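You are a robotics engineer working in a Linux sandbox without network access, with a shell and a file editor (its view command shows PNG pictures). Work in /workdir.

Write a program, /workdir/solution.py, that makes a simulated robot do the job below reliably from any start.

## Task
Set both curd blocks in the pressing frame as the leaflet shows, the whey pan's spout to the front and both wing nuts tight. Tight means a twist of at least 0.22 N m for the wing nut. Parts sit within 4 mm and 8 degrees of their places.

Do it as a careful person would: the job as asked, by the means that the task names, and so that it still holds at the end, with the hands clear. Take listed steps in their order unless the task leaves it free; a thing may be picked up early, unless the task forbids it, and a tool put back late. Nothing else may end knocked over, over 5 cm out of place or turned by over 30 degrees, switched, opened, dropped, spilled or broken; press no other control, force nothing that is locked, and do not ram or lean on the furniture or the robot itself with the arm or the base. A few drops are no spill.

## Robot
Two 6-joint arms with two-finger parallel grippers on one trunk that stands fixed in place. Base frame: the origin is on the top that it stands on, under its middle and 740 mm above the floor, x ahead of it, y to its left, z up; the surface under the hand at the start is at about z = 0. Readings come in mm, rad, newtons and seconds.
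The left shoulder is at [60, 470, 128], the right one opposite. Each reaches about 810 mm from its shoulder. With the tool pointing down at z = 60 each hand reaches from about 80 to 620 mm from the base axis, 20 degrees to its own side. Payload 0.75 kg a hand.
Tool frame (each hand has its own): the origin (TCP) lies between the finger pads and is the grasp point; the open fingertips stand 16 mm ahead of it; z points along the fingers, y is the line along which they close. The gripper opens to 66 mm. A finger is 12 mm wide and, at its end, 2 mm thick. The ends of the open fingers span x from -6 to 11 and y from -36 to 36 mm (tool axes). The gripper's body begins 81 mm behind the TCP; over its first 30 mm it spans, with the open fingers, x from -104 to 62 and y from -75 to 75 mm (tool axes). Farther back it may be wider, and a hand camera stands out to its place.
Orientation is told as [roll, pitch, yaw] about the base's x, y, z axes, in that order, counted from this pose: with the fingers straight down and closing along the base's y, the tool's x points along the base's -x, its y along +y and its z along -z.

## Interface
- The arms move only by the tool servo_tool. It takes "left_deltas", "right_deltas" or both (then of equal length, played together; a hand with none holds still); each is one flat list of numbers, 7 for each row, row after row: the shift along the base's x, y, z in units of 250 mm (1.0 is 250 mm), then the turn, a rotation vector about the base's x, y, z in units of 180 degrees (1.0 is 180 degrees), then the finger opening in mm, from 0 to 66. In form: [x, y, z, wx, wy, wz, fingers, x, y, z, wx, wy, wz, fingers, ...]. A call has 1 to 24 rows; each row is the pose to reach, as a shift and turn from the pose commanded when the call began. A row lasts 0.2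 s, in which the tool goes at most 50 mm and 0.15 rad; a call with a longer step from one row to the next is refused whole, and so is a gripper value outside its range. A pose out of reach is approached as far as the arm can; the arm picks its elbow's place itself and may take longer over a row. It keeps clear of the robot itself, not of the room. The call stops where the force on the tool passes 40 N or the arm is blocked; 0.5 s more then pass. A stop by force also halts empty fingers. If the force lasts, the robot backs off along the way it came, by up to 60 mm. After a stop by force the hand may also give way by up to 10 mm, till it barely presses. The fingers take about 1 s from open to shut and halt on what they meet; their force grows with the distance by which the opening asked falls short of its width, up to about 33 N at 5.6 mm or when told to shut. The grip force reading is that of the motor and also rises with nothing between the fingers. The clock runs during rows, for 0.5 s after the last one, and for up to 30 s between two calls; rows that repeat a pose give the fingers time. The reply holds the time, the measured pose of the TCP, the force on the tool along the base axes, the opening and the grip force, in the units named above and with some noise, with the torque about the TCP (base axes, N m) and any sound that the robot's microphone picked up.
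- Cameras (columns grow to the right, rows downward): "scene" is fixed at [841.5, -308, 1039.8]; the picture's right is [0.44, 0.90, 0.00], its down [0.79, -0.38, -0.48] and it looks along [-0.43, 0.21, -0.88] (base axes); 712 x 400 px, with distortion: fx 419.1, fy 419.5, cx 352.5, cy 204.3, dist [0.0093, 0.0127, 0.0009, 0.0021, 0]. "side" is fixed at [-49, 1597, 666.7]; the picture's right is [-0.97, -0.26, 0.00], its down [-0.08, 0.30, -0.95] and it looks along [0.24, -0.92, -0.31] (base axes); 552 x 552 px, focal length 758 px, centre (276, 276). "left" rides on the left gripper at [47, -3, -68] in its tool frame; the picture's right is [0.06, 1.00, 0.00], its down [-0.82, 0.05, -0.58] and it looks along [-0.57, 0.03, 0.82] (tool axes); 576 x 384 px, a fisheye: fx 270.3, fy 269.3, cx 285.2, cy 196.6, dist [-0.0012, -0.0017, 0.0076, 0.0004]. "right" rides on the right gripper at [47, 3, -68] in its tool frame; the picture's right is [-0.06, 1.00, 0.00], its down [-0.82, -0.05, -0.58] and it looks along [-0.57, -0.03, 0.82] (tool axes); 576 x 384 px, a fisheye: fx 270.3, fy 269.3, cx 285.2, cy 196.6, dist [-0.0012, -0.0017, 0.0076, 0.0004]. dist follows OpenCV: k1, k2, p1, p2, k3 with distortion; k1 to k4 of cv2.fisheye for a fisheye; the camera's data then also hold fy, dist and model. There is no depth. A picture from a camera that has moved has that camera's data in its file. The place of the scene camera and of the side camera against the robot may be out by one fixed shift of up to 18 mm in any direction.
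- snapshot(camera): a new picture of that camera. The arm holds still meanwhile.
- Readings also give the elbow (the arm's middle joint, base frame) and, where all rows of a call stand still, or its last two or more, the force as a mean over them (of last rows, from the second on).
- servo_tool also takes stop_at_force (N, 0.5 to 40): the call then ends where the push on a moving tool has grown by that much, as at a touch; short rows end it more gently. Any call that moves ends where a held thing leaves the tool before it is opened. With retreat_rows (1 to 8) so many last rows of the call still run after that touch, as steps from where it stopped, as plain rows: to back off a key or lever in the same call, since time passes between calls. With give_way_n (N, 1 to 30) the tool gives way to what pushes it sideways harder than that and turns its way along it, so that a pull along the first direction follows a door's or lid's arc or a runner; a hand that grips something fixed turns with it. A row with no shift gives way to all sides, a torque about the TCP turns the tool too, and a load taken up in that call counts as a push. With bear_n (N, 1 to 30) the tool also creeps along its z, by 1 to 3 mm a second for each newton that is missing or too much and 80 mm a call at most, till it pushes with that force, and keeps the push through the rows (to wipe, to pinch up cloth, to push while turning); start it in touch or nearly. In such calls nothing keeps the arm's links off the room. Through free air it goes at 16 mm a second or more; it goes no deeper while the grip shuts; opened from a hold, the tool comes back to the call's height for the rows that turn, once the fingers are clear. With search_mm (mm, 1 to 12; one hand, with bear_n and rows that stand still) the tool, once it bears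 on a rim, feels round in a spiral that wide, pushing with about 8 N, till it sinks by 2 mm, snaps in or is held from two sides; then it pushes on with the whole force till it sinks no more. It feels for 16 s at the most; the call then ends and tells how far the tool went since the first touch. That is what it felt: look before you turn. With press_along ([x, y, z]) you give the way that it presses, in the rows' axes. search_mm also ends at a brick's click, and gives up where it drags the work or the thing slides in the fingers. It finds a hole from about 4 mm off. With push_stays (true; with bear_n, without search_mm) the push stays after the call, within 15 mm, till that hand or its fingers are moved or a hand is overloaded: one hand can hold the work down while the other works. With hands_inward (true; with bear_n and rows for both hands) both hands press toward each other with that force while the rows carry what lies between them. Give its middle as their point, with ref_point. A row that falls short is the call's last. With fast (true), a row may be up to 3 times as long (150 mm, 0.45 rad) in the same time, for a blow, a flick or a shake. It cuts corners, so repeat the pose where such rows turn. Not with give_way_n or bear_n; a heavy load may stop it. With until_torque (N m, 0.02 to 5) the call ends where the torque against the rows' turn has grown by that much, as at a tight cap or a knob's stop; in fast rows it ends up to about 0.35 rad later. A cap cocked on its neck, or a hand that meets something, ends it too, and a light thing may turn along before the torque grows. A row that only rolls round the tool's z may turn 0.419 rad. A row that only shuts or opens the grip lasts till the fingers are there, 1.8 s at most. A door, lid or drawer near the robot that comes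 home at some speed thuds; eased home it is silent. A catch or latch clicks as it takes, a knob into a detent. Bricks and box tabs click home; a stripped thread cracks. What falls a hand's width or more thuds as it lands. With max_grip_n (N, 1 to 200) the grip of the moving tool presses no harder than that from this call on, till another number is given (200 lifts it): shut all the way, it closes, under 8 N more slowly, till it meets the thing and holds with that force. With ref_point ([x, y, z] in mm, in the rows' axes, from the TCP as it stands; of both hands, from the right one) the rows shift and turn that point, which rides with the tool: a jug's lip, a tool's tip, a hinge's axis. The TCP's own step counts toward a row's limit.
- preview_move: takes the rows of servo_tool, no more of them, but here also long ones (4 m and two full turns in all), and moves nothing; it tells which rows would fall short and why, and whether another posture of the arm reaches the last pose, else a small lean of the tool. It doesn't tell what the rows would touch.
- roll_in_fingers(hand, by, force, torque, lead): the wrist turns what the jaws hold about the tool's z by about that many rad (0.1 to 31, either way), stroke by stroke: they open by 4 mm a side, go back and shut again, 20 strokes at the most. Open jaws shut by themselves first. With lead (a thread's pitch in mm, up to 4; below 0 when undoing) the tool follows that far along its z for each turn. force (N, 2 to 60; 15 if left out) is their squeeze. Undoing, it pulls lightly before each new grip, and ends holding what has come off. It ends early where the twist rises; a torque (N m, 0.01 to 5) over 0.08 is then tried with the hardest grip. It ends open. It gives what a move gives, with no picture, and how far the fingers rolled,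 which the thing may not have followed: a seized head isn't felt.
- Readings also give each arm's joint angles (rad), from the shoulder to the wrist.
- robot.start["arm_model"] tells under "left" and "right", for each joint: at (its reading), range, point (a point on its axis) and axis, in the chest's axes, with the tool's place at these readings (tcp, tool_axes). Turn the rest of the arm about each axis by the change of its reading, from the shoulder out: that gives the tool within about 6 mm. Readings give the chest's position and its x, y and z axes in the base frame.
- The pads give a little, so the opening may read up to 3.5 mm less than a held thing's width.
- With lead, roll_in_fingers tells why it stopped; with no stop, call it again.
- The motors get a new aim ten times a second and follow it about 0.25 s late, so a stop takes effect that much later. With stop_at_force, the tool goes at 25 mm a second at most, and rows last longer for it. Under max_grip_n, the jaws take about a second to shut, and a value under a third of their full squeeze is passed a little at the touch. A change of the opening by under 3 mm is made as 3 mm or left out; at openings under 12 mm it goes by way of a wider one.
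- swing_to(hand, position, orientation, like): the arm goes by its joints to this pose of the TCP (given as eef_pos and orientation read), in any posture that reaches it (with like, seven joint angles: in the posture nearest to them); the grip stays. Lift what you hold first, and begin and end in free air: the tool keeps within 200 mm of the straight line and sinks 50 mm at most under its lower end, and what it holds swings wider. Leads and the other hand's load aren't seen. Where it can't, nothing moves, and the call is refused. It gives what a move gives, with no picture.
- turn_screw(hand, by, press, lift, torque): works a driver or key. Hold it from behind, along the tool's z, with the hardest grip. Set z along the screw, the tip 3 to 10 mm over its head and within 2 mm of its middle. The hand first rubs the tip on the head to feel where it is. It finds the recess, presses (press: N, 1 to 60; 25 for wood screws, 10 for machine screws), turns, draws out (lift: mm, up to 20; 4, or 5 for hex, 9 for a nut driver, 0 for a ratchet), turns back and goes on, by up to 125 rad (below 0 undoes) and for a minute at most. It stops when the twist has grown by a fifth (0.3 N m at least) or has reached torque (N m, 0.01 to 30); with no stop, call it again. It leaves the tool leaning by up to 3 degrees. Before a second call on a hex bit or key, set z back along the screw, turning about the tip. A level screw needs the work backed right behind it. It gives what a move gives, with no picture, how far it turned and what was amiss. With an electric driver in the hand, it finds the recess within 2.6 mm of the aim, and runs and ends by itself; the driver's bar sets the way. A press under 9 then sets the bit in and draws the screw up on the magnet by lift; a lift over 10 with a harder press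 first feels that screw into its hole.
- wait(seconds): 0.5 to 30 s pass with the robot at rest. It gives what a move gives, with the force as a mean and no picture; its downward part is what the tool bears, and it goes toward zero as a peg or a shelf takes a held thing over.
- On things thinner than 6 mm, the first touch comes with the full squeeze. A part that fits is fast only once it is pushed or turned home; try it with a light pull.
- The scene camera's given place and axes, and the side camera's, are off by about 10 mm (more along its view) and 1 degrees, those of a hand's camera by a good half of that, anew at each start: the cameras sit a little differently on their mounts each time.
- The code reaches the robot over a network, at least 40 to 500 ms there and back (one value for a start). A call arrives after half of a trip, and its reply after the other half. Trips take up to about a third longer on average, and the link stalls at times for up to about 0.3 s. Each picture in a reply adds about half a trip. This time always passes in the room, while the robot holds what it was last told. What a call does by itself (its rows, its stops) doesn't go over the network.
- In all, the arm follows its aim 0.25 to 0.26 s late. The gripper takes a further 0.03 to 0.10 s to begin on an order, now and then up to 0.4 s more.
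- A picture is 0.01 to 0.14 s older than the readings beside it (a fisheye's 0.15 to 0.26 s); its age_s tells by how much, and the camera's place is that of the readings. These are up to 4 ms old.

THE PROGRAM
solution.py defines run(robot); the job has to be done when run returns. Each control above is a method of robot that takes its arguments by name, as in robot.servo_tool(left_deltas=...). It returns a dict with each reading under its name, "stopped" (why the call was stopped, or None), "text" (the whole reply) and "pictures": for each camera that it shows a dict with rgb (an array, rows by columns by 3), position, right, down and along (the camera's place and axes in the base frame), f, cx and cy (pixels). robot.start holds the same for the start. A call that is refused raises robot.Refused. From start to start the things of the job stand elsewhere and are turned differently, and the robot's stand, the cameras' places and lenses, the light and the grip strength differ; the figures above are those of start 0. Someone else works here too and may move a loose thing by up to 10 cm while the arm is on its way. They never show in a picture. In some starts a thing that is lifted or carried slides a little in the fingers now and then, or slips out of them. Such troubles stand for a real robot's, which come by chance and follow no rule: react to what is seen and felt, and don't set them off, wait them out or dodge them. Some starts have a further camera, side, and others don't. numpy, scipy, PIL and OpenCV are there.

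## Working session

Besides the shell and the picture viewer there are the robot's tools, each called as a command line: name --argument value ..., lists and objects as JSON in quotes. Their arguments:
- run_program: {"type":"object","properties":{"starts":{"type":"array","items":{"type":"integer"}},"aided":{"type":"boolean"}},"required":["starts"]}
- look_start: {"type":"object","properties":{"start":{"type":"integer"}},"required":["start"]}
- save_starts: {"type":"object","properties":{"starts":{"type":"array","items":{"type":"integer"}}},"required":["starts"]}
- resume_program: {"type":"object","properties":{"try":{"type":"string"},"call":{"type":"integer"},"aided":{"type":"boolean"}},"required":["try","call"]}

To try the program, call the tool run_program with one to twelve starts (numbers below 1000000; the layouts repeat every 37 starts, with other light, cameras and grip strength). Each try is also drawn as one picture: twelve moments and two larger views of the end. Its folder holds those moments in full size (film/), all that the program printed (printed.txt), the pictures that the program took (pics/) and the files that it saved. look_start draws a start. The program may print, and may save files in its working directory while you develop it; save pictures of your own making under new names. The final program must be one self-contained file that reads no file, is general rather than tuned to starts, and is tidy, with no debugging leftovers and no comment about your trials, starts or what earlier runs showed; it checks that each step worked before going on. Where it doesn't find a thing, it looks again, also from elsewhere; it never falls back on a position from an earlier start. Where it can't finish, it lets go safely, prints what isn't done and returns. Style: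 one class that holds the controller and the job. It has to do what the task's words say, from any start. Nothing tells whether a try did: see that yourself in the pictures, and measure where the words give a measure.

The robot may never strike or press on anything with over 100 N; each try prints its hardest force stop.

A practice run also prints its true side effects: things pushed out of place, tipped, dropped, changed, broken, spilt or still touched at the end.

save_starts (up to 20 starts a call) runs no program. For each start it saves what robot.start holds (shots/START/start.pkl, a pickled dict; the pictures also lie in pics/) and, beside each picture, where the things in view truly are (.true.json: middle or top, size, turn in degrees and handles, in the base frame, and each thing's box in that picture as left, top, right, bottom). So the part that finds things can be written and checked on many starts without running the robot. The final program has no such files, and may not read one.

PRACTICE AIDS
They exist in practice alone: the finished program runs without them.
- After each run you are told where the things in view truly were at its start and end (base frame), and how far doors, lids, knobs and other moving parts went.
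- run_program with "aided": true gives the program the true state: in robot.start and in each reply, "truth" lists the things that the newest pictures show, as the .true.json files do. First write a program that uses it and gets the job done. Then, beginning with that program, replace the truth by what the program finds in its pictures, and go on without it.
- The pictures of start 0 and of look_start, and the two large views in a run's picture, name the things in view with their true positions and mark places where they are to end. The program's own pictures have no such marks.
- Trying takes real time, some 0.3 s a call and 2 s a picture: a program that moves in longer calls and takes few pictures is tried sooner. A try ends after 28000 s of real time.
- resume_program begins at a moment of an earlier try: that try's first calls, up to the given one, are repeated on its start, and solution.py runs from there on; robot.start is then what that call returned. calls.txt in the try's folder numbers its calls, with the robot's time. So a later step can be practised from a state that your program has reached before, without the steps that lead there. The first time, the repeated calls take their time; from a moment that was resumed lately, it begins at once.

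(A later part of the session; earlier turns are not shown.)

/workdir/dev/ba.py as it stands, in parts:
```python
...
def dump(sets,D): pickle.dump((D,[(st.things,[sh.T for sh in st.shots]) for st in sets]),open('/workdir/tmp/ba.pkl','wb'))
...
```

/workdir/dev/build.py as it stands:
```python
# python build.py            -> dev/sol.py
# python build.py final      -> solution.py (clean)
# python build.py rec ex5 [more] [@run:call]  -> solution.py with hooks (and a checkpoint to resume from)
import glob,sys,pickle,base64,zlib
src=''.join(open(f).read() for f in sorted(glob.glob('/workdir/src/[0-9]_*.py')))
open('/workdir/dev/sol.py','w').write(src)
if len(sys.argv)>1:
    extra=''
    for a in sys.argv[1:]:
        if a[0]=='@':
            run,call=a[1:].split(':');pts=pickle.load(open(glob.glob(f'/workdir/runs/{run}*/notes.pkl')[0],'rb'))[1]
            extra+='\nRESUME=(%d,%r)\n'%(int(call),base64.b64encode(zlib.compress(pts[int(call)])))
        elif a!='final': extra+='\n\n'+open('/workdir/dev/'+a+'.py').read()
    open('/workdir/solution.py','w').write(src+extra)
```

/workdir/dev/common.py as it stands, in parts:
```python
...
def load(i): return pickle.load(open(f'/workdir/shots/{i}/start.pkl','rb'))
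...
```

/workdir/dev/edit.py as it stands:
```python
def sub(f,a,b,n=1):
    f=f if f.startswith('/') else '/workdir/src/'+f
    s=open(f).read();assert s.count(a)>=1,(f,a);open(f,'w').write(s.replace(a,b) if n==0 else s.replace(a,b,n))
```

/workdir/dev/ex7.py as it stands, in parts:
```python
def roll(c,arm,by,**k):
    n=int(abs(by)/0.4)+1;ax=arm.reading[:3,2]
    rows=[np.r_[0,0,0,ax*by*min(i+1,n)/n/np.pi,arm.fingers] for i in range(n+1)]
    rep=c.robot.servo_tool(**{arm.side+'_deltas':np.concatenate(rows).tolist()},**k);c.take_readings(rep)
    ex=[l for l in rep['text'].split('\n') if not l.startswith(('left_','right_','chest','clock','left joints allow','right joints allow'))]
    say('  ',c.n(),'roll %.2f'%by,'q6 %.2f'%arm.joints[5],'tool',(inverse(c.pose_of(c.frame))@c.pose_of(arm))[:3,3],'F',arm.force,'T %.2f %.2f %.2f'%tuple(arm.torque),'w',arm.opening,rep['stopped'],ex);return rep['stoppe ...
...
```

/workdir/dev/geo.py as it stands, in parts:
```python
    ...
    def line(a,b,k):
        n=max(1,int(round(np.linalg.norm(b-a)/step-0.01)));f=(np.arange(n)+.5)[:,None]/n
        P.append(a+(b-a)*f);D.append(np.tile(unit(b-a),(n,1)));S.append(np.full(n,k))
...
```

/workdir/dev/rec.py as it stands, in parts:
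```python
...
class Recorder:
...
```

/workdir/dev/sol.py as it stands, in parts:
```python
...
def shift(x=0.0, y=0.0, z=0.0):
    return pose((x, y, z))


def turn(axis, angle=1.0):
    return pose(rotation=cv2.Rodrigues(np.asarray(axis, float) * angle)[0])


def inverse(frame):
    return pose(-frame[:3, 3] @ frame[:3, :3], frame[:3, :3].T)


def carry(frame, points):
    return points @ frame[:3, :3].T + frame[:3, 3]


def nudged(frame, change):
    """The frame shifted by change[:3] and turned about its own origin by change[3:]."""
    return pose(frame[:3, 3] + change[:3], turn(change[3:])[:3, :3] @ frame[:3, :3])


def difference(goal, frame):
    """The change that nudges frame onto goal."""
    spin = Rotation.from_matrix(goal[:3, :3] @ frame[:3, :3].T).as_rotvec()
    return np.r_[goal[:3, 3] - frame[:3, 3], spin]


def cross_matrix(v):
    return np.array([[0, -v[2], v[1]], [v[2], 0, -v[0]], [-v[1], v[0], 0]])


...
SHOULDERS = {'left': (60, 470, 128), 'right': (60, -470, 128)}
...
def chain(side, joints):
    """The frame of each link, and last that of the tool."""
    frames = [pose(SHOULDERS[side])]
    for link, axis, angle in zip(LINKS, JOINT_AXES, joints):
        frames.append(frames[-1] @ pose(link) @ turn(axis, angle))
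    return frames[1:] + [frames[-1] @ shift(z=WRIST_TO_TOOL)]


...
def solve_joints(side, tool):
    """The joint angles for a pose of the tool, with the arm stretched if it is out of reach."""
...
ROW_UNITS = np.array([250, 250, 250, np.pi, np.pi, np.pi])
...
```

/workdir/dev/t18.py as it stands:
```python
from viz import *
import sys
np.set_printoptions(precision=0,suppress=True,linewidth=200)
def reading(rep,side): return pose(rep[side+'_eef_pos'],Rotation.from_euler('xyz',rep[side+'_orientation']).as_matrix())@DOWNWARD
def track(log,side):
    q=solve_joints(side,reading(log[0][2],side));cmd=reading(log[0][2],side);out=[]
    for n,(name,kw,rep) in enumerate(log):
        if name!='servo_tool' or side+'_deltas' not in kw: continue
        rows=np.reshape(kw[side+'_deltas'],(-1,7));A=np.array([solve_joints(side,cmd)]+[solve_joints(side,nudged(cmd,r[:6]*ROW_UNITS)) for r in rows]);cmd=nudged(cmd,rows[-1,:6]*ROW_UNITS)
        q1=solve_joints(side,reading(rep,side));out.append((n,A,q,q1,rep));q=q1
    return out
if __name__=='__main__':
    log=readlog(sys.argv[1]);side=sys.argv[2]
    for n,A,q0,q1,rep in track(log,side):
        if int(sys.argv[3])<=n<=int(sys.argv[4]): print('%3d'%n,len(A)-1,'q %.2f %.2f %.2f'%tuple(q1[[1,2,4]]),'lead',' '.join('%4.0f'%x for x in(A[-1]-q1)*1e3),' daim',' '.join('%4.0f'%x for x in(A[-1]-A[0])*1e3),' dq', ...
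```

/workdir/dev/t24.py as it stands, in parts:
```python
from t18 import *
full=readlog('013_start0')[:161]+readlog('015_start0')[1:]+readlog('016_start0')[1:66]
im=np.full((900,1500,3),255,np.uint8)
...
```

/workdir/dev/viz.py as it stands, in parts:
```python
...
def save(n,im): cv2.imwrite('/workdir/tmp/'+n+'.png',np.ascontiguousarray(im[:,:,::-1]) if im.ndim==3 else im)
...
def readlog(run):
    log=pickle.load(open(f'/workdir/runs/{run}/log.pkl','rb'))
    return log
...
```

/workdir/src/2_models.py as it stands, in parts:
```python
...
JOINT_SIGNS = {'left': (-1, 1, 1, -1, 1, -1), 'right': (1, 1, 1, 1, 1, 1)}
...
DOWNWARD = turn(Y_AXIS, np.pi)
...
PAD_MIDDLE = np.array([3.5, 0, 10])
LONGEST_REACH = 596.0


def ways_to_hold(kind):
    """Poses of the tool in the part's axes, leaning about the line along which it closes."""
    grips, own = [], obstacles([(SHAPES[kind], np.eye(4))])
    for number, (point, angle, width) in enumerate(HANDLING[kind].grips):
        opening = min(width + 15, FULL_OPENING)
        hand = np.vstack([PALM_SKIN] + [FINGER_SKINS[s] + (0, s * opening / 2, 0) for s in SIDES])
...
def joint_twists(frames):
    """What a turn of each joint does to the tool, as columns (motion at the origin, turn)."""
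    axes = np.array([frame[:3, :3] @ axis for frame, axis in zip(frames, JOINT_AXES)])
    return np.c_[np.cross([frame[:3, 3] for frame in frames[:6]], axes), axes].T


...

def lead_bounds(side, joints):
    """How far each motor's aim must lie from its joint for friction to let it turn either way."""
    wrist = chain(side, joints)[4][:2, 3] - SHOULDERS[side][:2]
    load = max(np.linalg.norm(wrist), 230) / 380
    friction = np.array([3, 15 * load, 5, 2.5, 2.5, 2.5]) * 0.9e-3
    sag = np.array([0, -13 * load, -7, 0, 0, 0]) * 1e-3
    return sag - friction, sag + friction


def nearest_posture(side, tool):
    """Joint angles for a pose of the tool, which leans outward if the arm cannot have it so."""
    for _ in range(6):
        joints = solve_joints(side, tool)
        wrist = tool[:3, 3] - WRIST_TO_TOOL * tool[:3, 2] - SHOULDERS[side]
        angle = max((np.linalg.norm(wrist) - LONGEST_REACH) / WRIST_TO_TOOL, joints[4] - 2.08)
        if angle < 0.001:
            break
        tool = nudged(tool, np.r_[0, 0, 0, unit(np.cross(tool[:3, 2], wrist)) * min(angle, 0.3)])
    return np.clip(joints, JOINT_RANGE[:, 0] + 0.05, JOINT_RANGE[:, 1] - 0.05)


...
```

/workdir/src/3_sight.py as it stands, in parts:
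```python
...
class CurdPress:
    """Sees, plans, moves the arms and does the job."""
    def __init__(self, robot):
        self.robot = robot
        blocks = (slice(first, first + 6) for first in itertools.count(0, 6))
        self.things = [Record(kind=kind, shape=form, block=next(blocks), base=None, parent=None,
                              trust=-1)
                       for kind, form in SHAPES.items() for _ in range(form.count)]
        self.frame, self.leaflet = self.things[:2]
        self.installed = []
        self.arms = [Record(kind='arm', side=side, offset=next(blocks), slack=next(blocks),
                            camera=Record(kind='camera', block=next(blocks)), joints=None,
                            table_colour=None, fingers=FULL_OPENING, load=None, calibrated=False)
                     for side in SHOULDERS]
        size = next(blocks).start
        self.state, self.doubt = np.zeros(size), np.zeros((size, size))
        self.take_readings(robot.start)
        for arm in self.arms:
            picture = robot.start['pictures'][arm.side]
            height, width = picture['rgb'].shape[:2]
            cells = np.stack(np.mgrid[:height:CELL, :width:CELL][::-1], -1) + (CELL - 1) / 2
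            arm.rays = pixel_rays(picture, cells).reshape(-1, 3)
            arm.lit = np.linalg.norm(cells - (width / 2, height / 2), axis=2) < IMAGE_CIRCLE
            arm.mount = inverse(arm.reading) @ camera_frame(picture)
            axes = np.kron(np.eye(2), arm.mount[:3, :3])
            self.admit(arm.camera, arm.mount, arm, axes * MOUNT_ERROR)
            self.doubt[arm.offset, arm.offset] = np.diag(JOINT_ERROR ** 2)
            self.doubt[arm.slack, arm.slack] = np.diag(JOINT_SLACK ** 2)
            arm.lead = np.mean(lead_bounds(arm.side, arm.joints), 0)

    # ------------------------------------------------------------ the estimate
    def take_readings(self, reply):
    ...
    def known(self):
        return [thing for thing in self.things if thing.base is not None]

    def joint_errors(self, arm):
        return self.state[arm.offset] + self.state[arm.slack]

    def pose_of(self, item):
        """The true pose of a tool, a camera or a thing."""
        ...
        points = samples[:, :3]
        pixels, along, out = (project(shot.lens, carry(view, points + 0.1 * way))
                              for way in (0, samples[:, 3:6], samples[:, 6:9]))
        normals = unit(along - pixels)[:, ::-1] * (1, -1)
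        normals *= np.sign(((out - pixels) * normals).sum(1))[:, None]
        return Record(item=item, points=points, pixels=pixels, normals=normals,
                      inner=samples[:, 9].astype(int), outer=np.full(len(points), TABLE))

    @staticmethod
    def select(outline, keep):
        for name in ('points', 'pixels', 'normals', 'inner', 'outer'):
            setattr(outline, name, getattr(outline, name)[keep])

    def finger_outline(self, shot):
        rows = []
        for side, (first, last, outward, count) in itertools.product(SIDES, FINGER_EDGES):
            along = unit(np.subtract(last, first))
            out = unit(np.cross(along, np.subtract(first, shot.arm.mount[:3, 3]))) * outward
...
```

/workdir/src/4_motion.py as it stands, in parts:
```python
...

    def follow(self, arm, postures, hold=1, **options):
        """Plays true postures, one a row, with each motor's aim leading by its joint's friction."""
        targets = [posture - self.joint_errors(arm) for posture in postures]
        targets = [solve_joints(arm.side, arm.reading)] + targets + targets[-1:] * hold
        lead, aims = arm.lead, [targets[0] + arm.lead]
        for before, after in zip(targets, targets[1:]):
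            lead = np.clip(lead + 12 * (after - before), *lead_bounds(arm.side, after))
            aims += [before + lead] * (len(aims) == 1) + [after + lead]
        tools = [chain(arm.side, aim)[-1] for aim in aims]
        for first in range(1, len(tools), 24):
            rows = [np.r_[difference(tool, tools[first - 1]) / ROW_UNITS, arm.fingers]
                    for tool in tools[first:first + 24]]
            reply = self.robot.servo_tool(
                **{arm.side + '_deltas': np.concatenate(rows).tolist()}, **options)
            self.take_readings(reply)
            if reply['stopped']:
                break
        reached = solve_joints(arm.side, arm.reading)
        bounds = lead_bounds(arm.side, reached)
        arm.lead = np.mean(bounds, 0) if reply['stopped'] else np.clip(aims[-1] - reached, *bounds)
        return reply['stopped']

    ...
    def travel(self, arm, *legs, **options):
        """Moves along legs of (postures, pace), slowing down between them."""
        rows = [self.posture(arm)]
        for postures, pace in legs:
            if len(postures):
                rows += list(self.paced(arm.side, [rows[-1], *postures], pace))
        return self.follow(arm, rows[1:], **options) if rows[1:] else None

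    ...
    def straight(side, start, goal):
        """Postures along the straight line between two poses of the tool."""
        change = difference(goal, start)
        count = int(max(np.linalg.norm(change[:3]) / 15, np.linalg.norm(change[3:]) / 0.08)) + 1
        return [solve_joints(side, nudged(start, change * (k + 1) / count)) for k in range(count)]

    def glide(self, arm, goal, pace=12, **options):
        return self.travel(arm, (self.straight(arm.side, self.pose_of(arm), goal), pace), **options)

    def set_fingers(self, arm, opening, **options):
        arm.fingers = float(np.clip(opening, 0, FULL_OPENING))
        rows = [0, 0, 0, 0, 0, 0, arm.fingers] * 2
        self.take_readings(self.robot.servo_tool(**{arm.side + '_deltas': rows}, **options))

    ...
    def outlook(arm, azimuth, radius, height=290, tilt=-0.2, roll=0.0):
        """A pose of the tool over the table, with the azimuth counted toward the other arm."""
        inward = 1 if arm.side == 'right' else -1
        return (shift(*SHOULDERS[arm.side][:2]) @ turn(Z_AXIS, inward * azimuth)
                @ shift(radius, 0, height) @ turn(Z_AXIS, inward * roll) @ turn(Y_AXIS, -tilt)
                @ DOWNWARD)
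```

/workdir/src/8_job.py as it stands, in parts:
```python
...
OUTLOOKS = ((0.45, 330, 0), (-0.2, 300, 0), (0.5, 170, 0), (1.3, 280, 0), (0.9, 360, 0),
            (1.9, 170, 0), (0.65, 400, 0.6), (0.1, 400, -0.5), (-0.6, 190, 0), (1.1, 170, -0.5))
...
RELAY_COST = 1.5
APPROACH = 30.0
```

View /workdir/tmp/look.png

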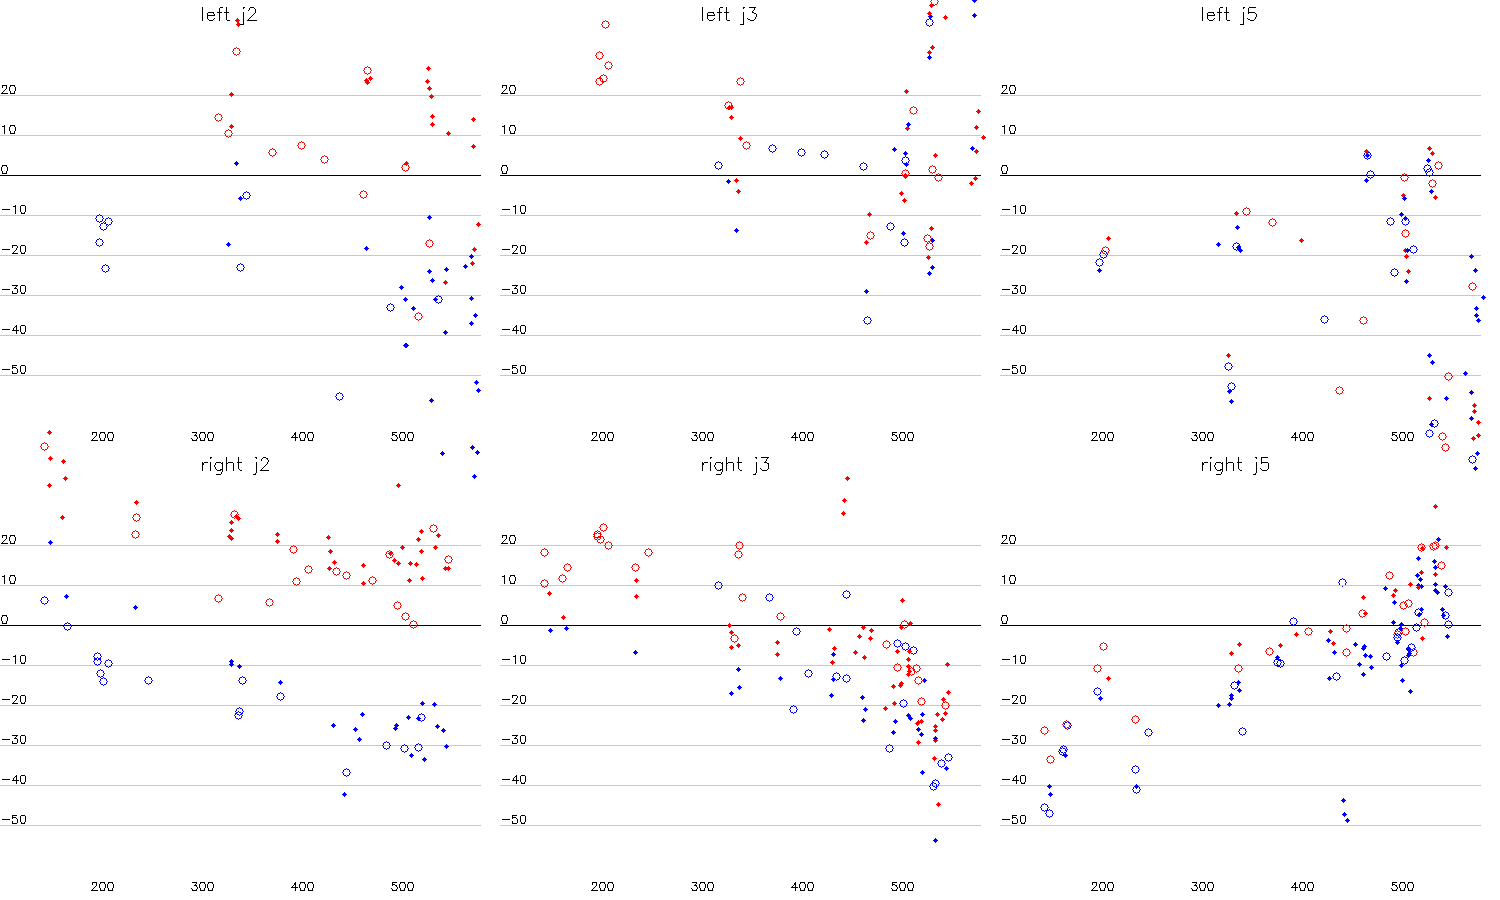

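```bash
cd /workdir/dev; export OPENBLAS_NUM_THREADS=1; cat > t25.py <<'EOF'
from t18 import *
from scipy.optimize import least_squares
import sys
full=readlog('013_start0')[:161]+readlog('015_start0')[1:]+readlog('016_start0')[1:66]
for n,(name,kw,rep) in enumerate(full[1:],1):
    ex=[l for l in rep['text'].split('\n') if not l.startswith(('left_','right_','chest','clock','left joints allow','right joints allow'))]
    if ex and name=='servo_tool': print(n,ex)
def cmds(log,side):
    cmd=reading(log[0][2],side);out=[];q=solve_joints(side,cmd)
    for n,(name,kw,rep) in enumerate(log):
        if name!='servo_tool' or side+'_deltas' not in kw: continue
        rows=np.reshape(kw[side+'_deltas'],(-1,7));C=[cmd]+[nudged(cmd,r[:6]*ROW_UNITS) for r in rows];cmd=C[-1]
        q1=solve_joints(side,reading(rep,side));out.append((n,C,q,q1,rep));q=q1
    return out
def off(C,x): return shift(*x[:3])@C@turn(x[3:])
np.set_printoptions(precision=3)
side='right';D=cmds(full,side)
f=lambda x: np.concatenate([(solve_joints(side,off(C[-1],x))-q1)[[0,3,4,5]] for n,C,q0,q1,rep in D])
r=least_squares(f,np.zeros(6),loss='soft_l1',f_scale=.005,x_scale=[1,1,1,.005,.005,.005]);print(r.x,r.fun.reshape(-1,4).std(0));print(off(reading(full[0][2],side),r.x))
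im=np.full((900,1500,3),255,np.uint8);rows=[]
for n,C,q0,q1,rep in D:
    A=np.array([solve_joints(side,off(c,r.x)) for c in C]);d=np.diff(A,axis=0);fr=chain(side,q1);rr=np.linalg.norm(fr[4][:2,3]-SHOULDERS[side][:2])
    for j in range(6):
        nz=np.nonzero(abs(d[:,j])>3e-4)[0]
        if not len(nz): continue
        s=np.sign(d[nz[-1],j]);run=0
        for x in d[:nz[-1]+1,j][::-1]:
            if x*s<-3e-4: break
            run+=abs(x)
        mv=(q1-q0)[j]*s
        if (mv>.004 and run>.004) or run>.09: rows.append((j,s,rr,(A[-1]-q1)[j]*1e3,run,n))
rows=np.array(rows)
for j in range(6):
    x0,y0=j%3*500,j//3*450+225
    for v in range(-50,30,10): cv2.line(im,(x0,y0-v*4-50),(x0+480,y0-v*4-50),(200,200,200) if v else (0,0,0),1);cv2.putText(im,str(v),(x0,y0-v*4-52),0,.4,(0,0,0))
    for jj,s,rr,L,run,n in rows[rows[:,0]==j]: cv2.circle(im,(int(x0+(rr-100)),int(y0-L*4-50)),4 if run>.12 else 2,(255,0,0) if s>0 else (0,0,255),1 if run>.12 else -1)
    cv2.putText(im,'j%d'%(j+1),(x0+200,y0-200),0,.6,(0,0,0))
    for rr in(200,300,400,500): cv2.putText(im,str(rr),(x0+rr-110,y0+215),0,.4,(0,0,0))
save('look',im)
EOF
python t25.py; python - <<'EOF'
import pickle
s=pickle.load(open('/workdir/shots/0/start.pkl','rb'));print(s['text'][:1500])
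for k,v in s['arm_model']['right'].items(): print(k,v)
EOF
```

```text
[-1.528 -1.855  7.933 -0.017 -0.012 -0.001] [0.003 0.003 0.006 0.004]
[[  -1.       0.004    0.007  315.372]
 [   0.004    1.       0.008 -161.055]
 [  -0.007    0.008   -1.     297.133]
 [   0.       0.       0.       1.   ]]
clock: 0.0
left_eef_pos: [279.3, 79.3, 288.7]
left_orientation: [0.01, 0.007, 0.0]
left_wrist_force: [0.1, 0.3, 0.2]
left_torque: [-0.01, 0.0, 0.02]
left_grip_width: 66.0
left_grasp_force: 0.0
left_joint angles: [1.059, 0.393, 0.0, 0.819, 0.002, 1.943, 1.058]
left_elbow: [143.2, 322.0, 383.0]
right_eef_pos: [316.9, -159.2, 289.2]
right_orientation: [-0.009, 0.005, -0.005]
right_wrist_force: [0.0, -0.8, 0.1]
right_torque: [-0.03, 0.01, 0.0]
right_grip_width: 66.0
right_grasp_force: 0.0
right_joint angles: [0.881, 0.192, 0.0, 1.117, -0.002, 1.843, 0.885]
right_elbow: [133.9, -381.2, 411.0]
chest position: [-0.1, 0.1, 127.8]
chest axes: [[1.0, 0.0, 0.0], [0.0, 1.0, 0.0], [0.0, 0.0, 1.0]]
at [0.88052, 0.19129, 0.0, 1.11736, -0.00105, 1.84289, 0.88488]
range [[-3.05433, 3.05433], [-1.81514, 1.22173], [0.0, 0.0], [0.03491, 3.10669], [-3.05433, 3.05433], [-1.8326, 2.19911], [-3.05433, 3.05433]]
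point [[60.0, -470.0, -48.0], [60.0, -470.0, 0.0], [60.0, -470.0, 0.0], [133.5, -380.9, 283.2], [256.5, -232.0, 335.1], [318.0, -157.5, 361.0], [317.4, -158.4, 256.2]]
axis [[0.0, 0.0, 1.0], [-0.7711, 0.6367, 0.0], [0.0, 0.0, 0.0], [-0.7711, 0.6367, 0.0], [0.615, 0.7447, 0.2591], [-0.7709, 0.6369, -0.0009], [-0.0057, -0.0084, -0.9999]]
slides [False, False, False, False, False, False, False]
tcp [317.0, -159.2, 161.2]
tool_axes [[-1.0, 0.0054, 0.0048], [0.0054, 1.0, -0.0084], [-0.0049, -0.0084, -1.0]]
```

View /workdir/tmp/look.png

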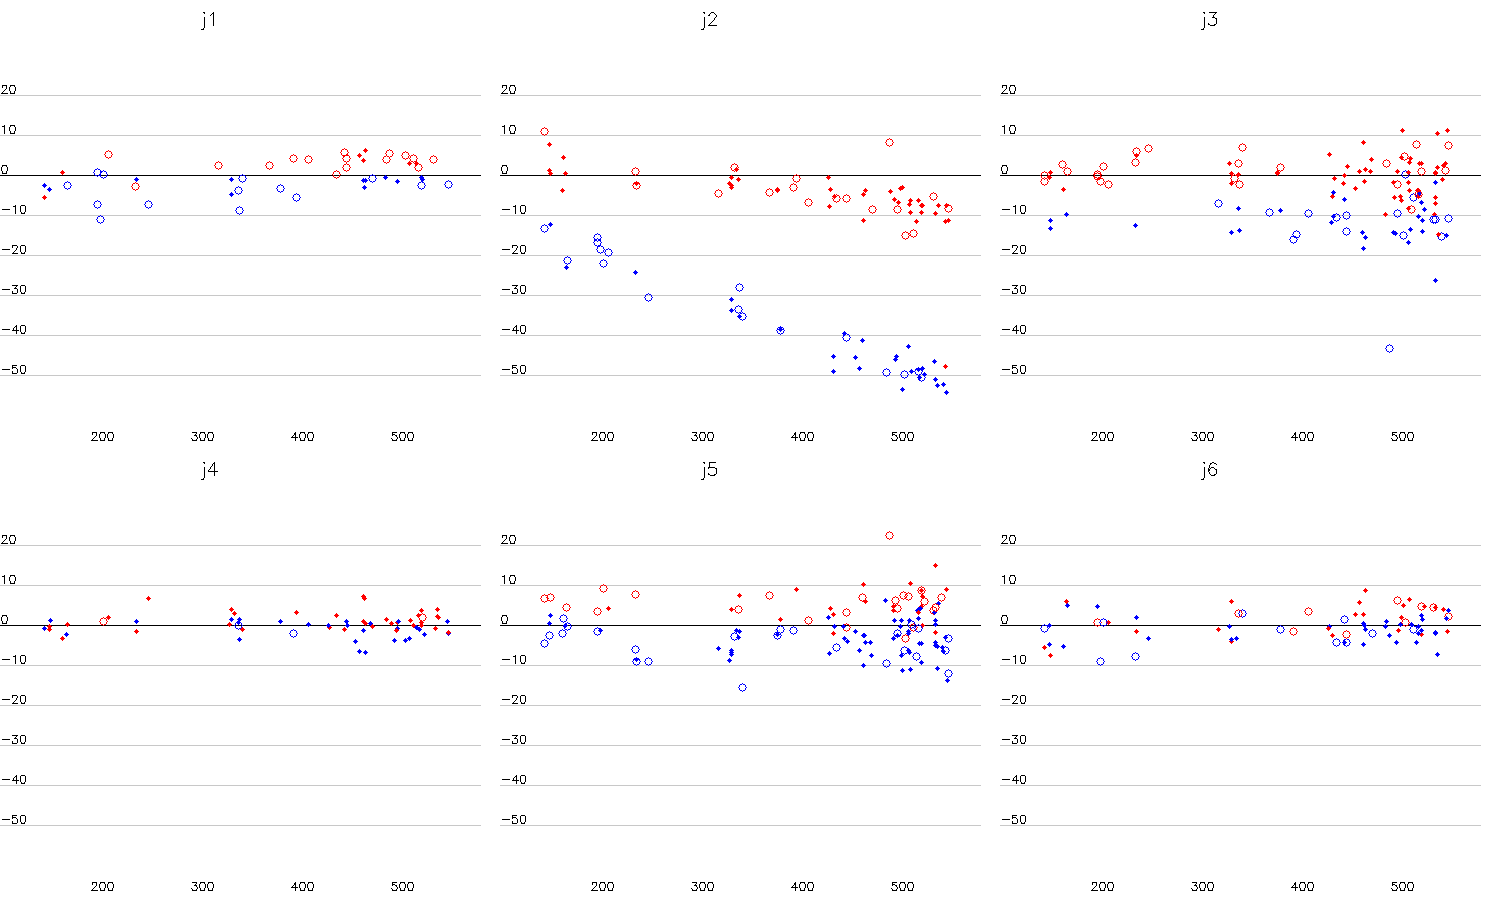

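```bash
cd /workdir/dev; cp -r ../src ../tmp/src_v1; python - <<'EOF'
from edit import sub
s=open('/workdir/src/2_models.py').read()
a=s.index('def lead_bounds');b=s.index('def nearest_posture')
s=s[:a]+'''def joint_loads(side, joints):
    """For each joint the factors on its sag and on its friction in this posture."""
    reach = np.linalg.norm(chain(side, joints)[4][:2, 3] - SHOULDERS[side][:2])
    factors = np.ones((6, 2))
    factors[1] = (reach - 60) / 340, (reach + 120) / 520
    return factors


'''+s[b:]
s=s.replace("LONGEST_REACH = 596.0\n","""LONGEST_REACH = 596.0

# A joint turns only once its motor's aim leads it by its sag, plus or minus its friction. These
# are the first guesses of both, the doubt about them, and the scatter from move to move.
LEADS = np.array([(0, 3), (-18, 14), (-5.5, 6), (0, 1), (0, 3.5), (0, 1.5)]) * 1e-3
LEAD_DOUBT = np.array([(0.5, 1.2), (7, 5), (3, 2), (0.5, 0.7), (1.5, 1.5), (0.5, 0.7)]) * 1e-3
LEAD_SCATTER = np.array([2, 3, 4, 2.5, 4, 3]) * 1e-3
""")
open('/workdir/src/2_models.py','w').write(s)
sub('3_sight.py',"            arm.lead = np.mean(lead_bounds(arm.side, arm.joints), 0)\n","""            arm.aim, arm.leads = arm.reading, LEADS.copy()
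            arm.lead_doubt = LEAD_DOUBT[:, None] ** 2 * np.eye(2)
""")
s=open('/workdir/src/4_motion.py').read()
a=s.index('    def follow');b=s.index('    @staticmethod\n    def paced')
s=s[:a]+'''    def command(self, arm, aims, fingers=None, **options):
        """Sends poses of the tool, one a row, and keeps track of what the motors are aimed at."""
        fingers = np.broadcast_to(arm.fingers if fingers is None else fingers, len(aims))
        arm.fingers = float(fingers[-1])
        for first in range(0, len(aims), 24):
            rows = [np.r_[difference(aim, arm.aim) / ROW_UNITS, opening]
                    for aim, opening in zip(aims[first:first + 24], fingers[first:])]
            reply = self.robot.servo_tool(
                **{arm.side + '_deltas': np.concatenate(rows).tolist()}, **options)
            self.take_readings(reply)
            arm.aim = aims[first + len(rows) - 1]
            if 'now the measured' in reply['text']:
                arm.aim = arm.reading
            if reply['stopped']:
                return reply['stopped']
        return None

    def rise(self, arm):
        """Lifts the hand a little by a move to a given pose, after which its aim is known."""
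        arm.aim = shift(z=15) @ arm.reading
        angles = Rotation.from_matrix((arm.aim @ DOWNWARD)[:3, :3]).as_euler('xyz')
        self.take_readings(self.robot.swing_to(
            hand=arm.side, position=arm.aim[:3, 3].tolist(), orientation=angles.tolist(),
            like=np.insert(arm.joints * JOINT_SIGNS[arm.side], 2, 0).tolist()))

    def follow(self, arm, postures, hold=1, touching=False):
        """Plays true postures, one a row, with each motor's aim leading by its joint's friction."""
        targets = [posture - self.joint_errors(arm) for posture in postures]
        targets = [solve_joints(arm.side, arm.reading)] + targets + targets[-1:] * hold
        lead, aims = solve_joints(arm.side, arm.aim) - targets[0], []
        for before, after in zip(targets, targets[1:]):
            sag, friction = (joint_loads(arm.side, after) * arm.leads).T
            lead = np.clip(lead + 20 * (after - before), sag - friction, sag + friction)
            aims += [before + lead] * (not aims) + [after + lead]
        stopped = self.command(arm, [chain(arm.side, aim)[6] for aim in aims])
        if not stopped and not touching:
            way = (lead - sag) / friction
            self.learn_leads(arm, np.where(np.abs(way) > 0.9, np.sign(way), 0))
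        return stopped

    @staticmethod
    def learn_leads(arm, ways):
        """Corrects the sag and friction of the joints that were last turning, by their ways."""
        reached = solve_joints(arm.side, arm.reading)
        leads, factors = solve_joints(arm.side, arm.aim) - reached, joint_loads(arm.side, reached)
        for joint in np.nonzero(ways)[0]:
            row = factors[joint] * (1, ways[joint])
            doubt = arm.lead_doubt[joint] + np.diag(0.1 * LEAD_DOUBT[joint]) ** 2
            spread = row @ doubt @ row + LEAD_SCATTER[joint] ** 2
            surprise = np.clip(leads[joint] - row @ arm.leads[joint], *np.sqrt(spread) * np.array([-3, 3]))
            arm.leads[joint] += doubt @ row * surprise / spread
            arm.leads[joint, 1] = max(arm.leads[joint, 1], 0.3 * LEADS[joint, 1])
            arm.lead_doubt[joint] = doubt - np.outer(doubt @ row, doubt @ row) / spread

'''+s[b:]
a=s.index('    def set_fingers');b=s.index('    @staticmethod\n    def outlook')
s=s[:a]+'''    def correct(self, arm, goal, point, **options):
        """A small step toward a pose of the tool, which puts a point on it right sideways first.
        It spares the shoulder and the elbow, whose steps are coarse."""
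        tool, posture = self.pose_of(arm), self.posture(arm)
        twists = joint_twists(chain(arm.side, posture))
        twists[:3] -= cross_matrix(point) @ twists[3:]
        error = difference(goal, tool)
        error[:3] = carry(goal @ inverse(tool), point) - point
        rows = np.r_[twists / FINE_WEIGHTS[:, None], np.diag(1 / FINE_STEPS)]
        step = np.linalg.lstsq(rows, np.r_[error / FINE_WEIGHTS, np.zeros(6)], rcond=None)[0]
        return self.follow(arm, [posture + step], **options)

    def set_fingers(self, arm, opening, **options):
        return self.command(arm, [arm.aim] * 2, opening, **options)

'''+s[b:]
open('/workdir/src/4_motion.py','w').write(s)
sub('8_job.py',"APPROACH = 30.0\n","APPROACH = 30.0\nFINE_WEIGHTS = np.array([0.3, 0.3, 0.8, 0.006, 0.006, 0.003])\nFINE_STEPS = np.array([0.05, 0.006, 0.01, 0.03, 0.03, 0.05])\n")
EOF
cat > ex8.py <<'EOF'
def run(robot):
    r=Recorder(robot);c=CurdPress(r);out=[];rng=np.random.default_rng(0)
    for arm in c.arms:
        c.rise(arm);c.travel(arm,([solve_joints(arm.side,c.outlook(arm,0,200,tilt=0))],36))
    print(r.log[1][2]['text'][:200],[l for l in r.log[1][2]['text'].split('\n') if 'command' in l])
    arm=c.arms[1]
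    for o in OUTLOOKS[:5]:
        T=c.outlook(arm,*o[:2]);c.travel(arm,([solve_joints(arm.side,T)],36),hold=2);out.append(('long',difference(c.pose_of(arm),T),arm.leads.copy()))
    for rad,tilt in((540,.3),(400,0)):
      for trial in range(6):
        T=c.outlook(arm,0.7,rad,height=205,tilt=tilt)
        c.travel(arm,([solve_joints(arm.side,shift(*rng.normal(0,20,2),35)@T)],20),(c.straight(arm.side,shift(z=35)@T,T),10),hold=2);out.append(('down',difference(c.pose_of(arm),T),arm.leads.copy()))
        for k in range(5):
            T=shift(*rng.normal(0,1,2),0)@T if k in(0,3) else T;e0=difference(c.pose_of(arm),T)
            if trial%2: c.correct(arm,T,c.pose_of(arm)[:3,3],hold=1)
            else: c.glide(arm,T,8,hold=1)
            out.append(('fine%d_%d'%(rad,trial%2),difference(c.pose_of(arm),T),e0))
    pickle.dump(out,open('out.pkl','wb'));r.save()
    np.set_printoptions(precision=1,suppress=True)
    for tag in sorted({o[0] for o in out}):
        E=np.array([o[1] for o in out if o[0]==tag]);print(tag,'lat rms %.2f med %.2f'%(np.sqrt((E[:,:2]**2).sum(1).mean()),np.median(np.hypot(E[:,0],E[:,1]))),'z mean %.1f sd %.1f'%(E[:,2].mean(),E[:,2].std()),'rot',np.sqrt((E[:,3:]**2).mean(0))*1e3)
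    print((arm.leads*1e3).T)
EOF
python build.py rec ex8
```

```text
(no output)
```

run_program --starts '[0,3,7]'

```text
start 0: the program ran to its end; ended at 143 s after 81 calls; force stops 0; side effects: none; picture: runs/017_start0/film.png
truly, at the start (base frame, mm): whey pan middle [269.0, 236.0, 9.0], turned -96.0 degrees; mould guide middle [424.0, 214.0, 15.0], turned 63.0 degrees; baby mould middle [462.0, -181.0, 33.0], turned 122.0 degrees; curd block middle [348.0, -289.0, 23.0], turned -72.0 degrees; mould follower middle [678.0, -317.0, 18.0], turned -125.0 degrees; press spring middle [270.0, -559.0, 20.0], turned 52.0 degrees; spring pad middle [258.0, -12.0, 9.0], turned 103.0 degrees; baby mould middle [503.0, -342.0, 33.0], turned -9.0 degrees; curd block middle [425.0, -328.0, 23.0], turned -92.0 degrees; mould follower middle [150.0, -351.0, 18.0], turned 15.0 degrees; press spring middle [439.0, -410.0, 20.0], turned 47.0 degrees; spring pad middle [281.0, 426.0, 9.0], turned -151.0 degrees; pressing bar middle [469.0, 384.0, 9.0], turned 2.0 degrees; wing nut middle [218.0, -244.0, 13.0], turned -81.0 degrees; wing nut middle [266.0, -344.0, 13.0], turned -109.0 degrees; leaflet middle [664.0, 49.0, 133.0], turned -95.0 degrees
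truly, at the end (base frame, mm): whey pan middle [269.0, 236.0, 9.0], turned -96.0 degrees; mould guide middle [424.0, 214.0, 15.0], turned 63.0 degrees; baby mould middle [462.0, -181.0, 33.0], turned 122.0 degrees; curd block middle [348.0, -289.0, 23.0], turned -72.0 degrees; mould follower middle [678.0, -317.0, 18.0], turned -125.0 degrees; press spring middle [270.0, -559.0, 20.0], turned 52.0 degrees; spring pad middle [258.0, -12.0, 9.0], turned 103.0 degrees; baby mould middle [503.0, -342.0, 33.0], turned -9.0 degrees; curd block middle [425.0, -328.0, 23.0], turned -92.0 degrees; mould follower middle [150.0, -351.0, 18.0], turned 15.0 degrees; press spring middle [439.0, -410.0, 20.0], turned 47.0 degrees; spring pad middle [281.0, 426.0, 9.0], turned -151.0 degrees; pressing bar middle [469.0, 384.0, 9.0], turned 2.0 degrees; wing nut middle [218.0, -244.0, 13.0], turned -81.0 degrees; wing nut middle [266.0, -344.0, 13.0], turned -109.0 degrees; leaflet middle [664.0, 49.0, 133.0], turned -95.0 degrees
clock: 0.9
left_eef_pos: [279.6, 79.4, 298.6]
left_orientation: [0.023, 0.012, 0.0]
left_wrist_force: [-3.8, 7.9, -5.5]
left_torque: [-0.12, -0.06, 0.0]
left_grip_width: 66.0
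left_grasp_force: 0.0
lef []
down lat rms 1.08 med 0.83 z mean 0.4 sd 1.1 rot [1.9 2.5 2.5]
fine400_0 lat rms 0.58 med 0.60 z mean -0.1 sd 0.6 rot [2.6 1.8 2. ]
fine400_1 lat rms 0.96 med 0.74 z mean 0.2 sd 0.5 rot [2.5 2.9 1.9]
fine540_0 lat rms 0.60 med 0.57 z mean -0.5 sd 0.5 rot [2.5 2.4 3.2]
fine540_1 lat rms 0.74 med 0.71 z mean -0.1 sd 0.7 rot [2.4 3.5 1.5]
long lat rms 0.86 med 0.75 z mean 0.6 sd 0.6 rot [1.4 1.9 3. ]
[[ -0.5 -18.9  -6.1   0.3  -0.5  -0.2]
 [  2.9  16.7   5.3   1.7   3.5   2.2]]

start 3: the program ran to its end; ended at 175 s after 81 calls; force stops 0; side effects: none; picture: runs/017_start3/film.png
truly, at the start (base frame, mm): whey pan middle [296.0, 330.0, 9.0], turned -88.0 degrees; mould guide middle [420.0, 353.0, 15.0], turned -96.0 degrees; baby mould middle [577.0, -303.0, 33.0], turned -125.0 degrees; curd block middle [534.0, -45.0, 23.0], turned -97.0 degrees; mould follower middle [143.0, 17.0, 18.0], turned 113.0 degrees; press spring middle [292.0, -40.0, 20.0], turned -175.0 degrees; spring pad middle [67.0, 299.0, 9.0], turned -68.0 degrees; baby mould middle [343.0, -185.0, 33.0], turned 179.0 degrees; curd block middle [449.0, -275.0, 23.0], turned -110.0 degrees; mould follower middle [173.0, -307.0, 18.0], turned 145.0 degrees; press spring middle [381.0, -384.0, 20.0], turned 165.0 degrees; spring pad middle [355.0, 585.0, 9.0], turned -72.0 degrees; pressing bar middle [527.0, 242.0, 9.0], turned -99.0 degrees; wing nut middle [204.0, -138.0, 13.0], turned -117.0 degrees; wing nut middle [269.0, -171.0, 13.0], turned -114.0 degrees
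truly, at the end (base frame, mm): whey pan middle [296.0, 330.0, 9.0], turned -88.0 degrees; mould guide middle [420.0, 353.0, 15.0], turned -96.0 degrees; baby mould middle [577.0, -303.0, 33.0], turned -125.0 degrees; curd block middle [534.0, -45.0, 23.0], turned -97.0 degrees; mould follower middle [143.0, 17.0, 18.0], turned 113.0 degrees; press spring middle [292.0, -40.0, 20.0], turned -175.0 degrees; spring pad middle [67.0, 299.0, 9.0], turned -68.0 degrees; baby mould middle [343.0, -185.0, 33.0], turned 179.0 degrees; curd block middle [449.0, -275.0, 23.0], turned -110.0 degrees; mould follower middle [173.0, -307.0, 18.0], turned 145.0 degrees; press spring middle [381.0, -384.0, 20.0], turned 165.0 degrees; spring pad middle [355.0, 585.0, 9.0], turned -72.0 degrees; pressing bar middle [527.0, 242.0, 9.0], turned -99.0 degrees; wing nut middle [204.0, -138.0, 13.0], turned -117.0 degrees; wing nut middle [269.0, -171.0, 13.0], turned -114.0 degrees; leaflet middle [683.0, 33.0, 133.0], turned -89.0 degrees
clock: 1.0
left_eef_pos: [328.1, 259.8, 299.8]
left_orientation: [0.014, 0.015, 0.0]
left_wrist_force: [-3.9, 3.8, -3.9]
left_torque: [-0.07, -0.14, 0.01]
left_grip_width: 66.1
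left_grasp_force: 0.2
l []
down lat rms 1.00 med 1.03 z mean 0.3 sd 2.4 rot [3.4 3.  2.3]
fine400_0 lat rms 0.84 med 0.78 z mean 0.2 sd 0.6 rot [2.4 2.1 2. ]
fine400_1 lat rms 0.92 med 0.90 z mean -0.0 sd 0.6 rot [2.3 2.9 1.7]
fine540_0 lat rms 0.97 med 0.68 z mean -0.2 sd 1.0 rot [2.4 2.6 1.9]
fine540_1 lat rms 0.96 med 0.71 z mean -0.0 sd 1.3 rot [2.7 3.3 2.1]
long lat rms 2.12 med 1.99 z mean -0.3 sd 0.7 rot [2.4 3.  2.9]
[[  0.3 -20.2  -7.3  -0.4   0.1   1. ]
 [  2.   16.7   6.3   1.4   2.8   2.2]]

start 7: the program ran to its end; ended at 164 s after 81 calls; force stops 0; side effects: none; picture: runs/017_start7/film.png
truly, at the start (base frame, mm): whey pan middle [165.0, 218.0, 9.0], turned -108.0 degrees; mould guide middle [480.0, 265.0, 15.0], turned -83.0 degrees; baby mould middle [473.0, -523.0, 33.0], turned -3.0 degrees; curd block middle [460.0, -246.0, 23.0], turned 106.0 degrees; mould follower middle [127.0, -21.0, 18.0], turned 119.0 degrees; press spring middle [270.0, -450.0, 20.0], turned 77.0 degrees; spring pad middle [365.0, 310.0, 9.0], turned 26.0 degrees; baby mould middle [491.0, -433.0, 33.0], turned -25.0 degrees; curd block middle [518.0, -342.0, 23.0], turned 168.0 degrees; mould follower middle [280.0, -234.0, 18.0], turned -3.0 degrees; press spring middle [465.0, -180.0, 20.0], turned 35.0 degrees; spring pad middle [407.0, 409.0, 9.0], turned -32.0 degrees; pressing bar middle [471.0, 23.0, 9.0], turned -87.0 degrees; wing nut middle [192.0, -228.0, 13.0], turned -87.0 degrees; wing nut middle [259.0, -388.0, 13.0], turned -82.0 degrees
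truly, at the end (base frame, mm): whey pan middle [165.0, 218.0, 9.0], turned -108.0 degrees; mould guide middle [480.0, 265.0, 15.0], turned -83.0 degrees; baby mould middle [473.0, -523.0, 33.0], turned -3.0 degrees; curd block middle [460.0, -246.0, 23.0], turned 106.0 degrees; mould follower middle [127.0, -21.0, 18.0], turned 119.0 degrees; press spring middle [270.0, -450.0, 20.0], turned 77.0 degrees; spring pad middle [365.0, 310.0, 9.0], turned 26.0 degrees; baby mould middle [491.0, -433.0, 33.0], turned -25.0 degrees; curd block middle [518.0, -342.0, 23.0], turned 168.0 degrees; mould follower middle [280.0, -234.0, 18.0], turned -3.0 degrees; press spring middle [465.0, -180.0, 20.0], turned 35.0 degrees; spring pad middle [407.0, 409.0, 9.0], turned -32.0 degrees; pressing bar middle [471.0, 23.0, 9.0], turned -87.0 degrees; wing nut middle [192.0, -228.0, 13.0], turned -87.0 degrees; wing nut middle [259.0, -388.0, 13.0], turned -82.0 degrees; leaflet middle [677.0, -12.0, 133.0], turned -87.0 degrees
clock: 1.0
left_eef_pos: [268.5, 112.1, 297.8]
left_orientation: [0.026, 0.012, 0.0]
left_wrist_force: [-3.6, 5.9, -6.4]
left_torque: [-0.08, -0.05, -0.01]
left_grip_width: 65.9
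left_grasp_force: 0.1
 []
down lat rms 0.84 med 0.76 z mean 0.2 sd 1.4 rot [2.4 3.6 1.9]
fine400_0 lat rms 0.63 med 0.49 z mean 0.1 sd 0.5 rot [1.9 2.3 2. ]
fine400_1 lat rms 0.58 med 0.47 z mean -0.2 sd 0.4 rot [1.8 1.9 1.7]
fine540_0 lat rms 0.55 med 0.51 z mean -0.3 sd 1.0 rot [1.8 1.3 1.5]
fine540_1 lat rms 0.55 med 0.41 z mean 0.4 sd 0.8 rot [3.4 2.7 2.1]
long lat rms 1.47 med 1.50 z mean -0.1 sd 0.9 rot [2.  2.4 2.2]
[[  0.6 -17.7  -8.3  -0.2   0.9   0.7]
 [  3.1  17.    5.5   2.    2.3   2.6]]
```

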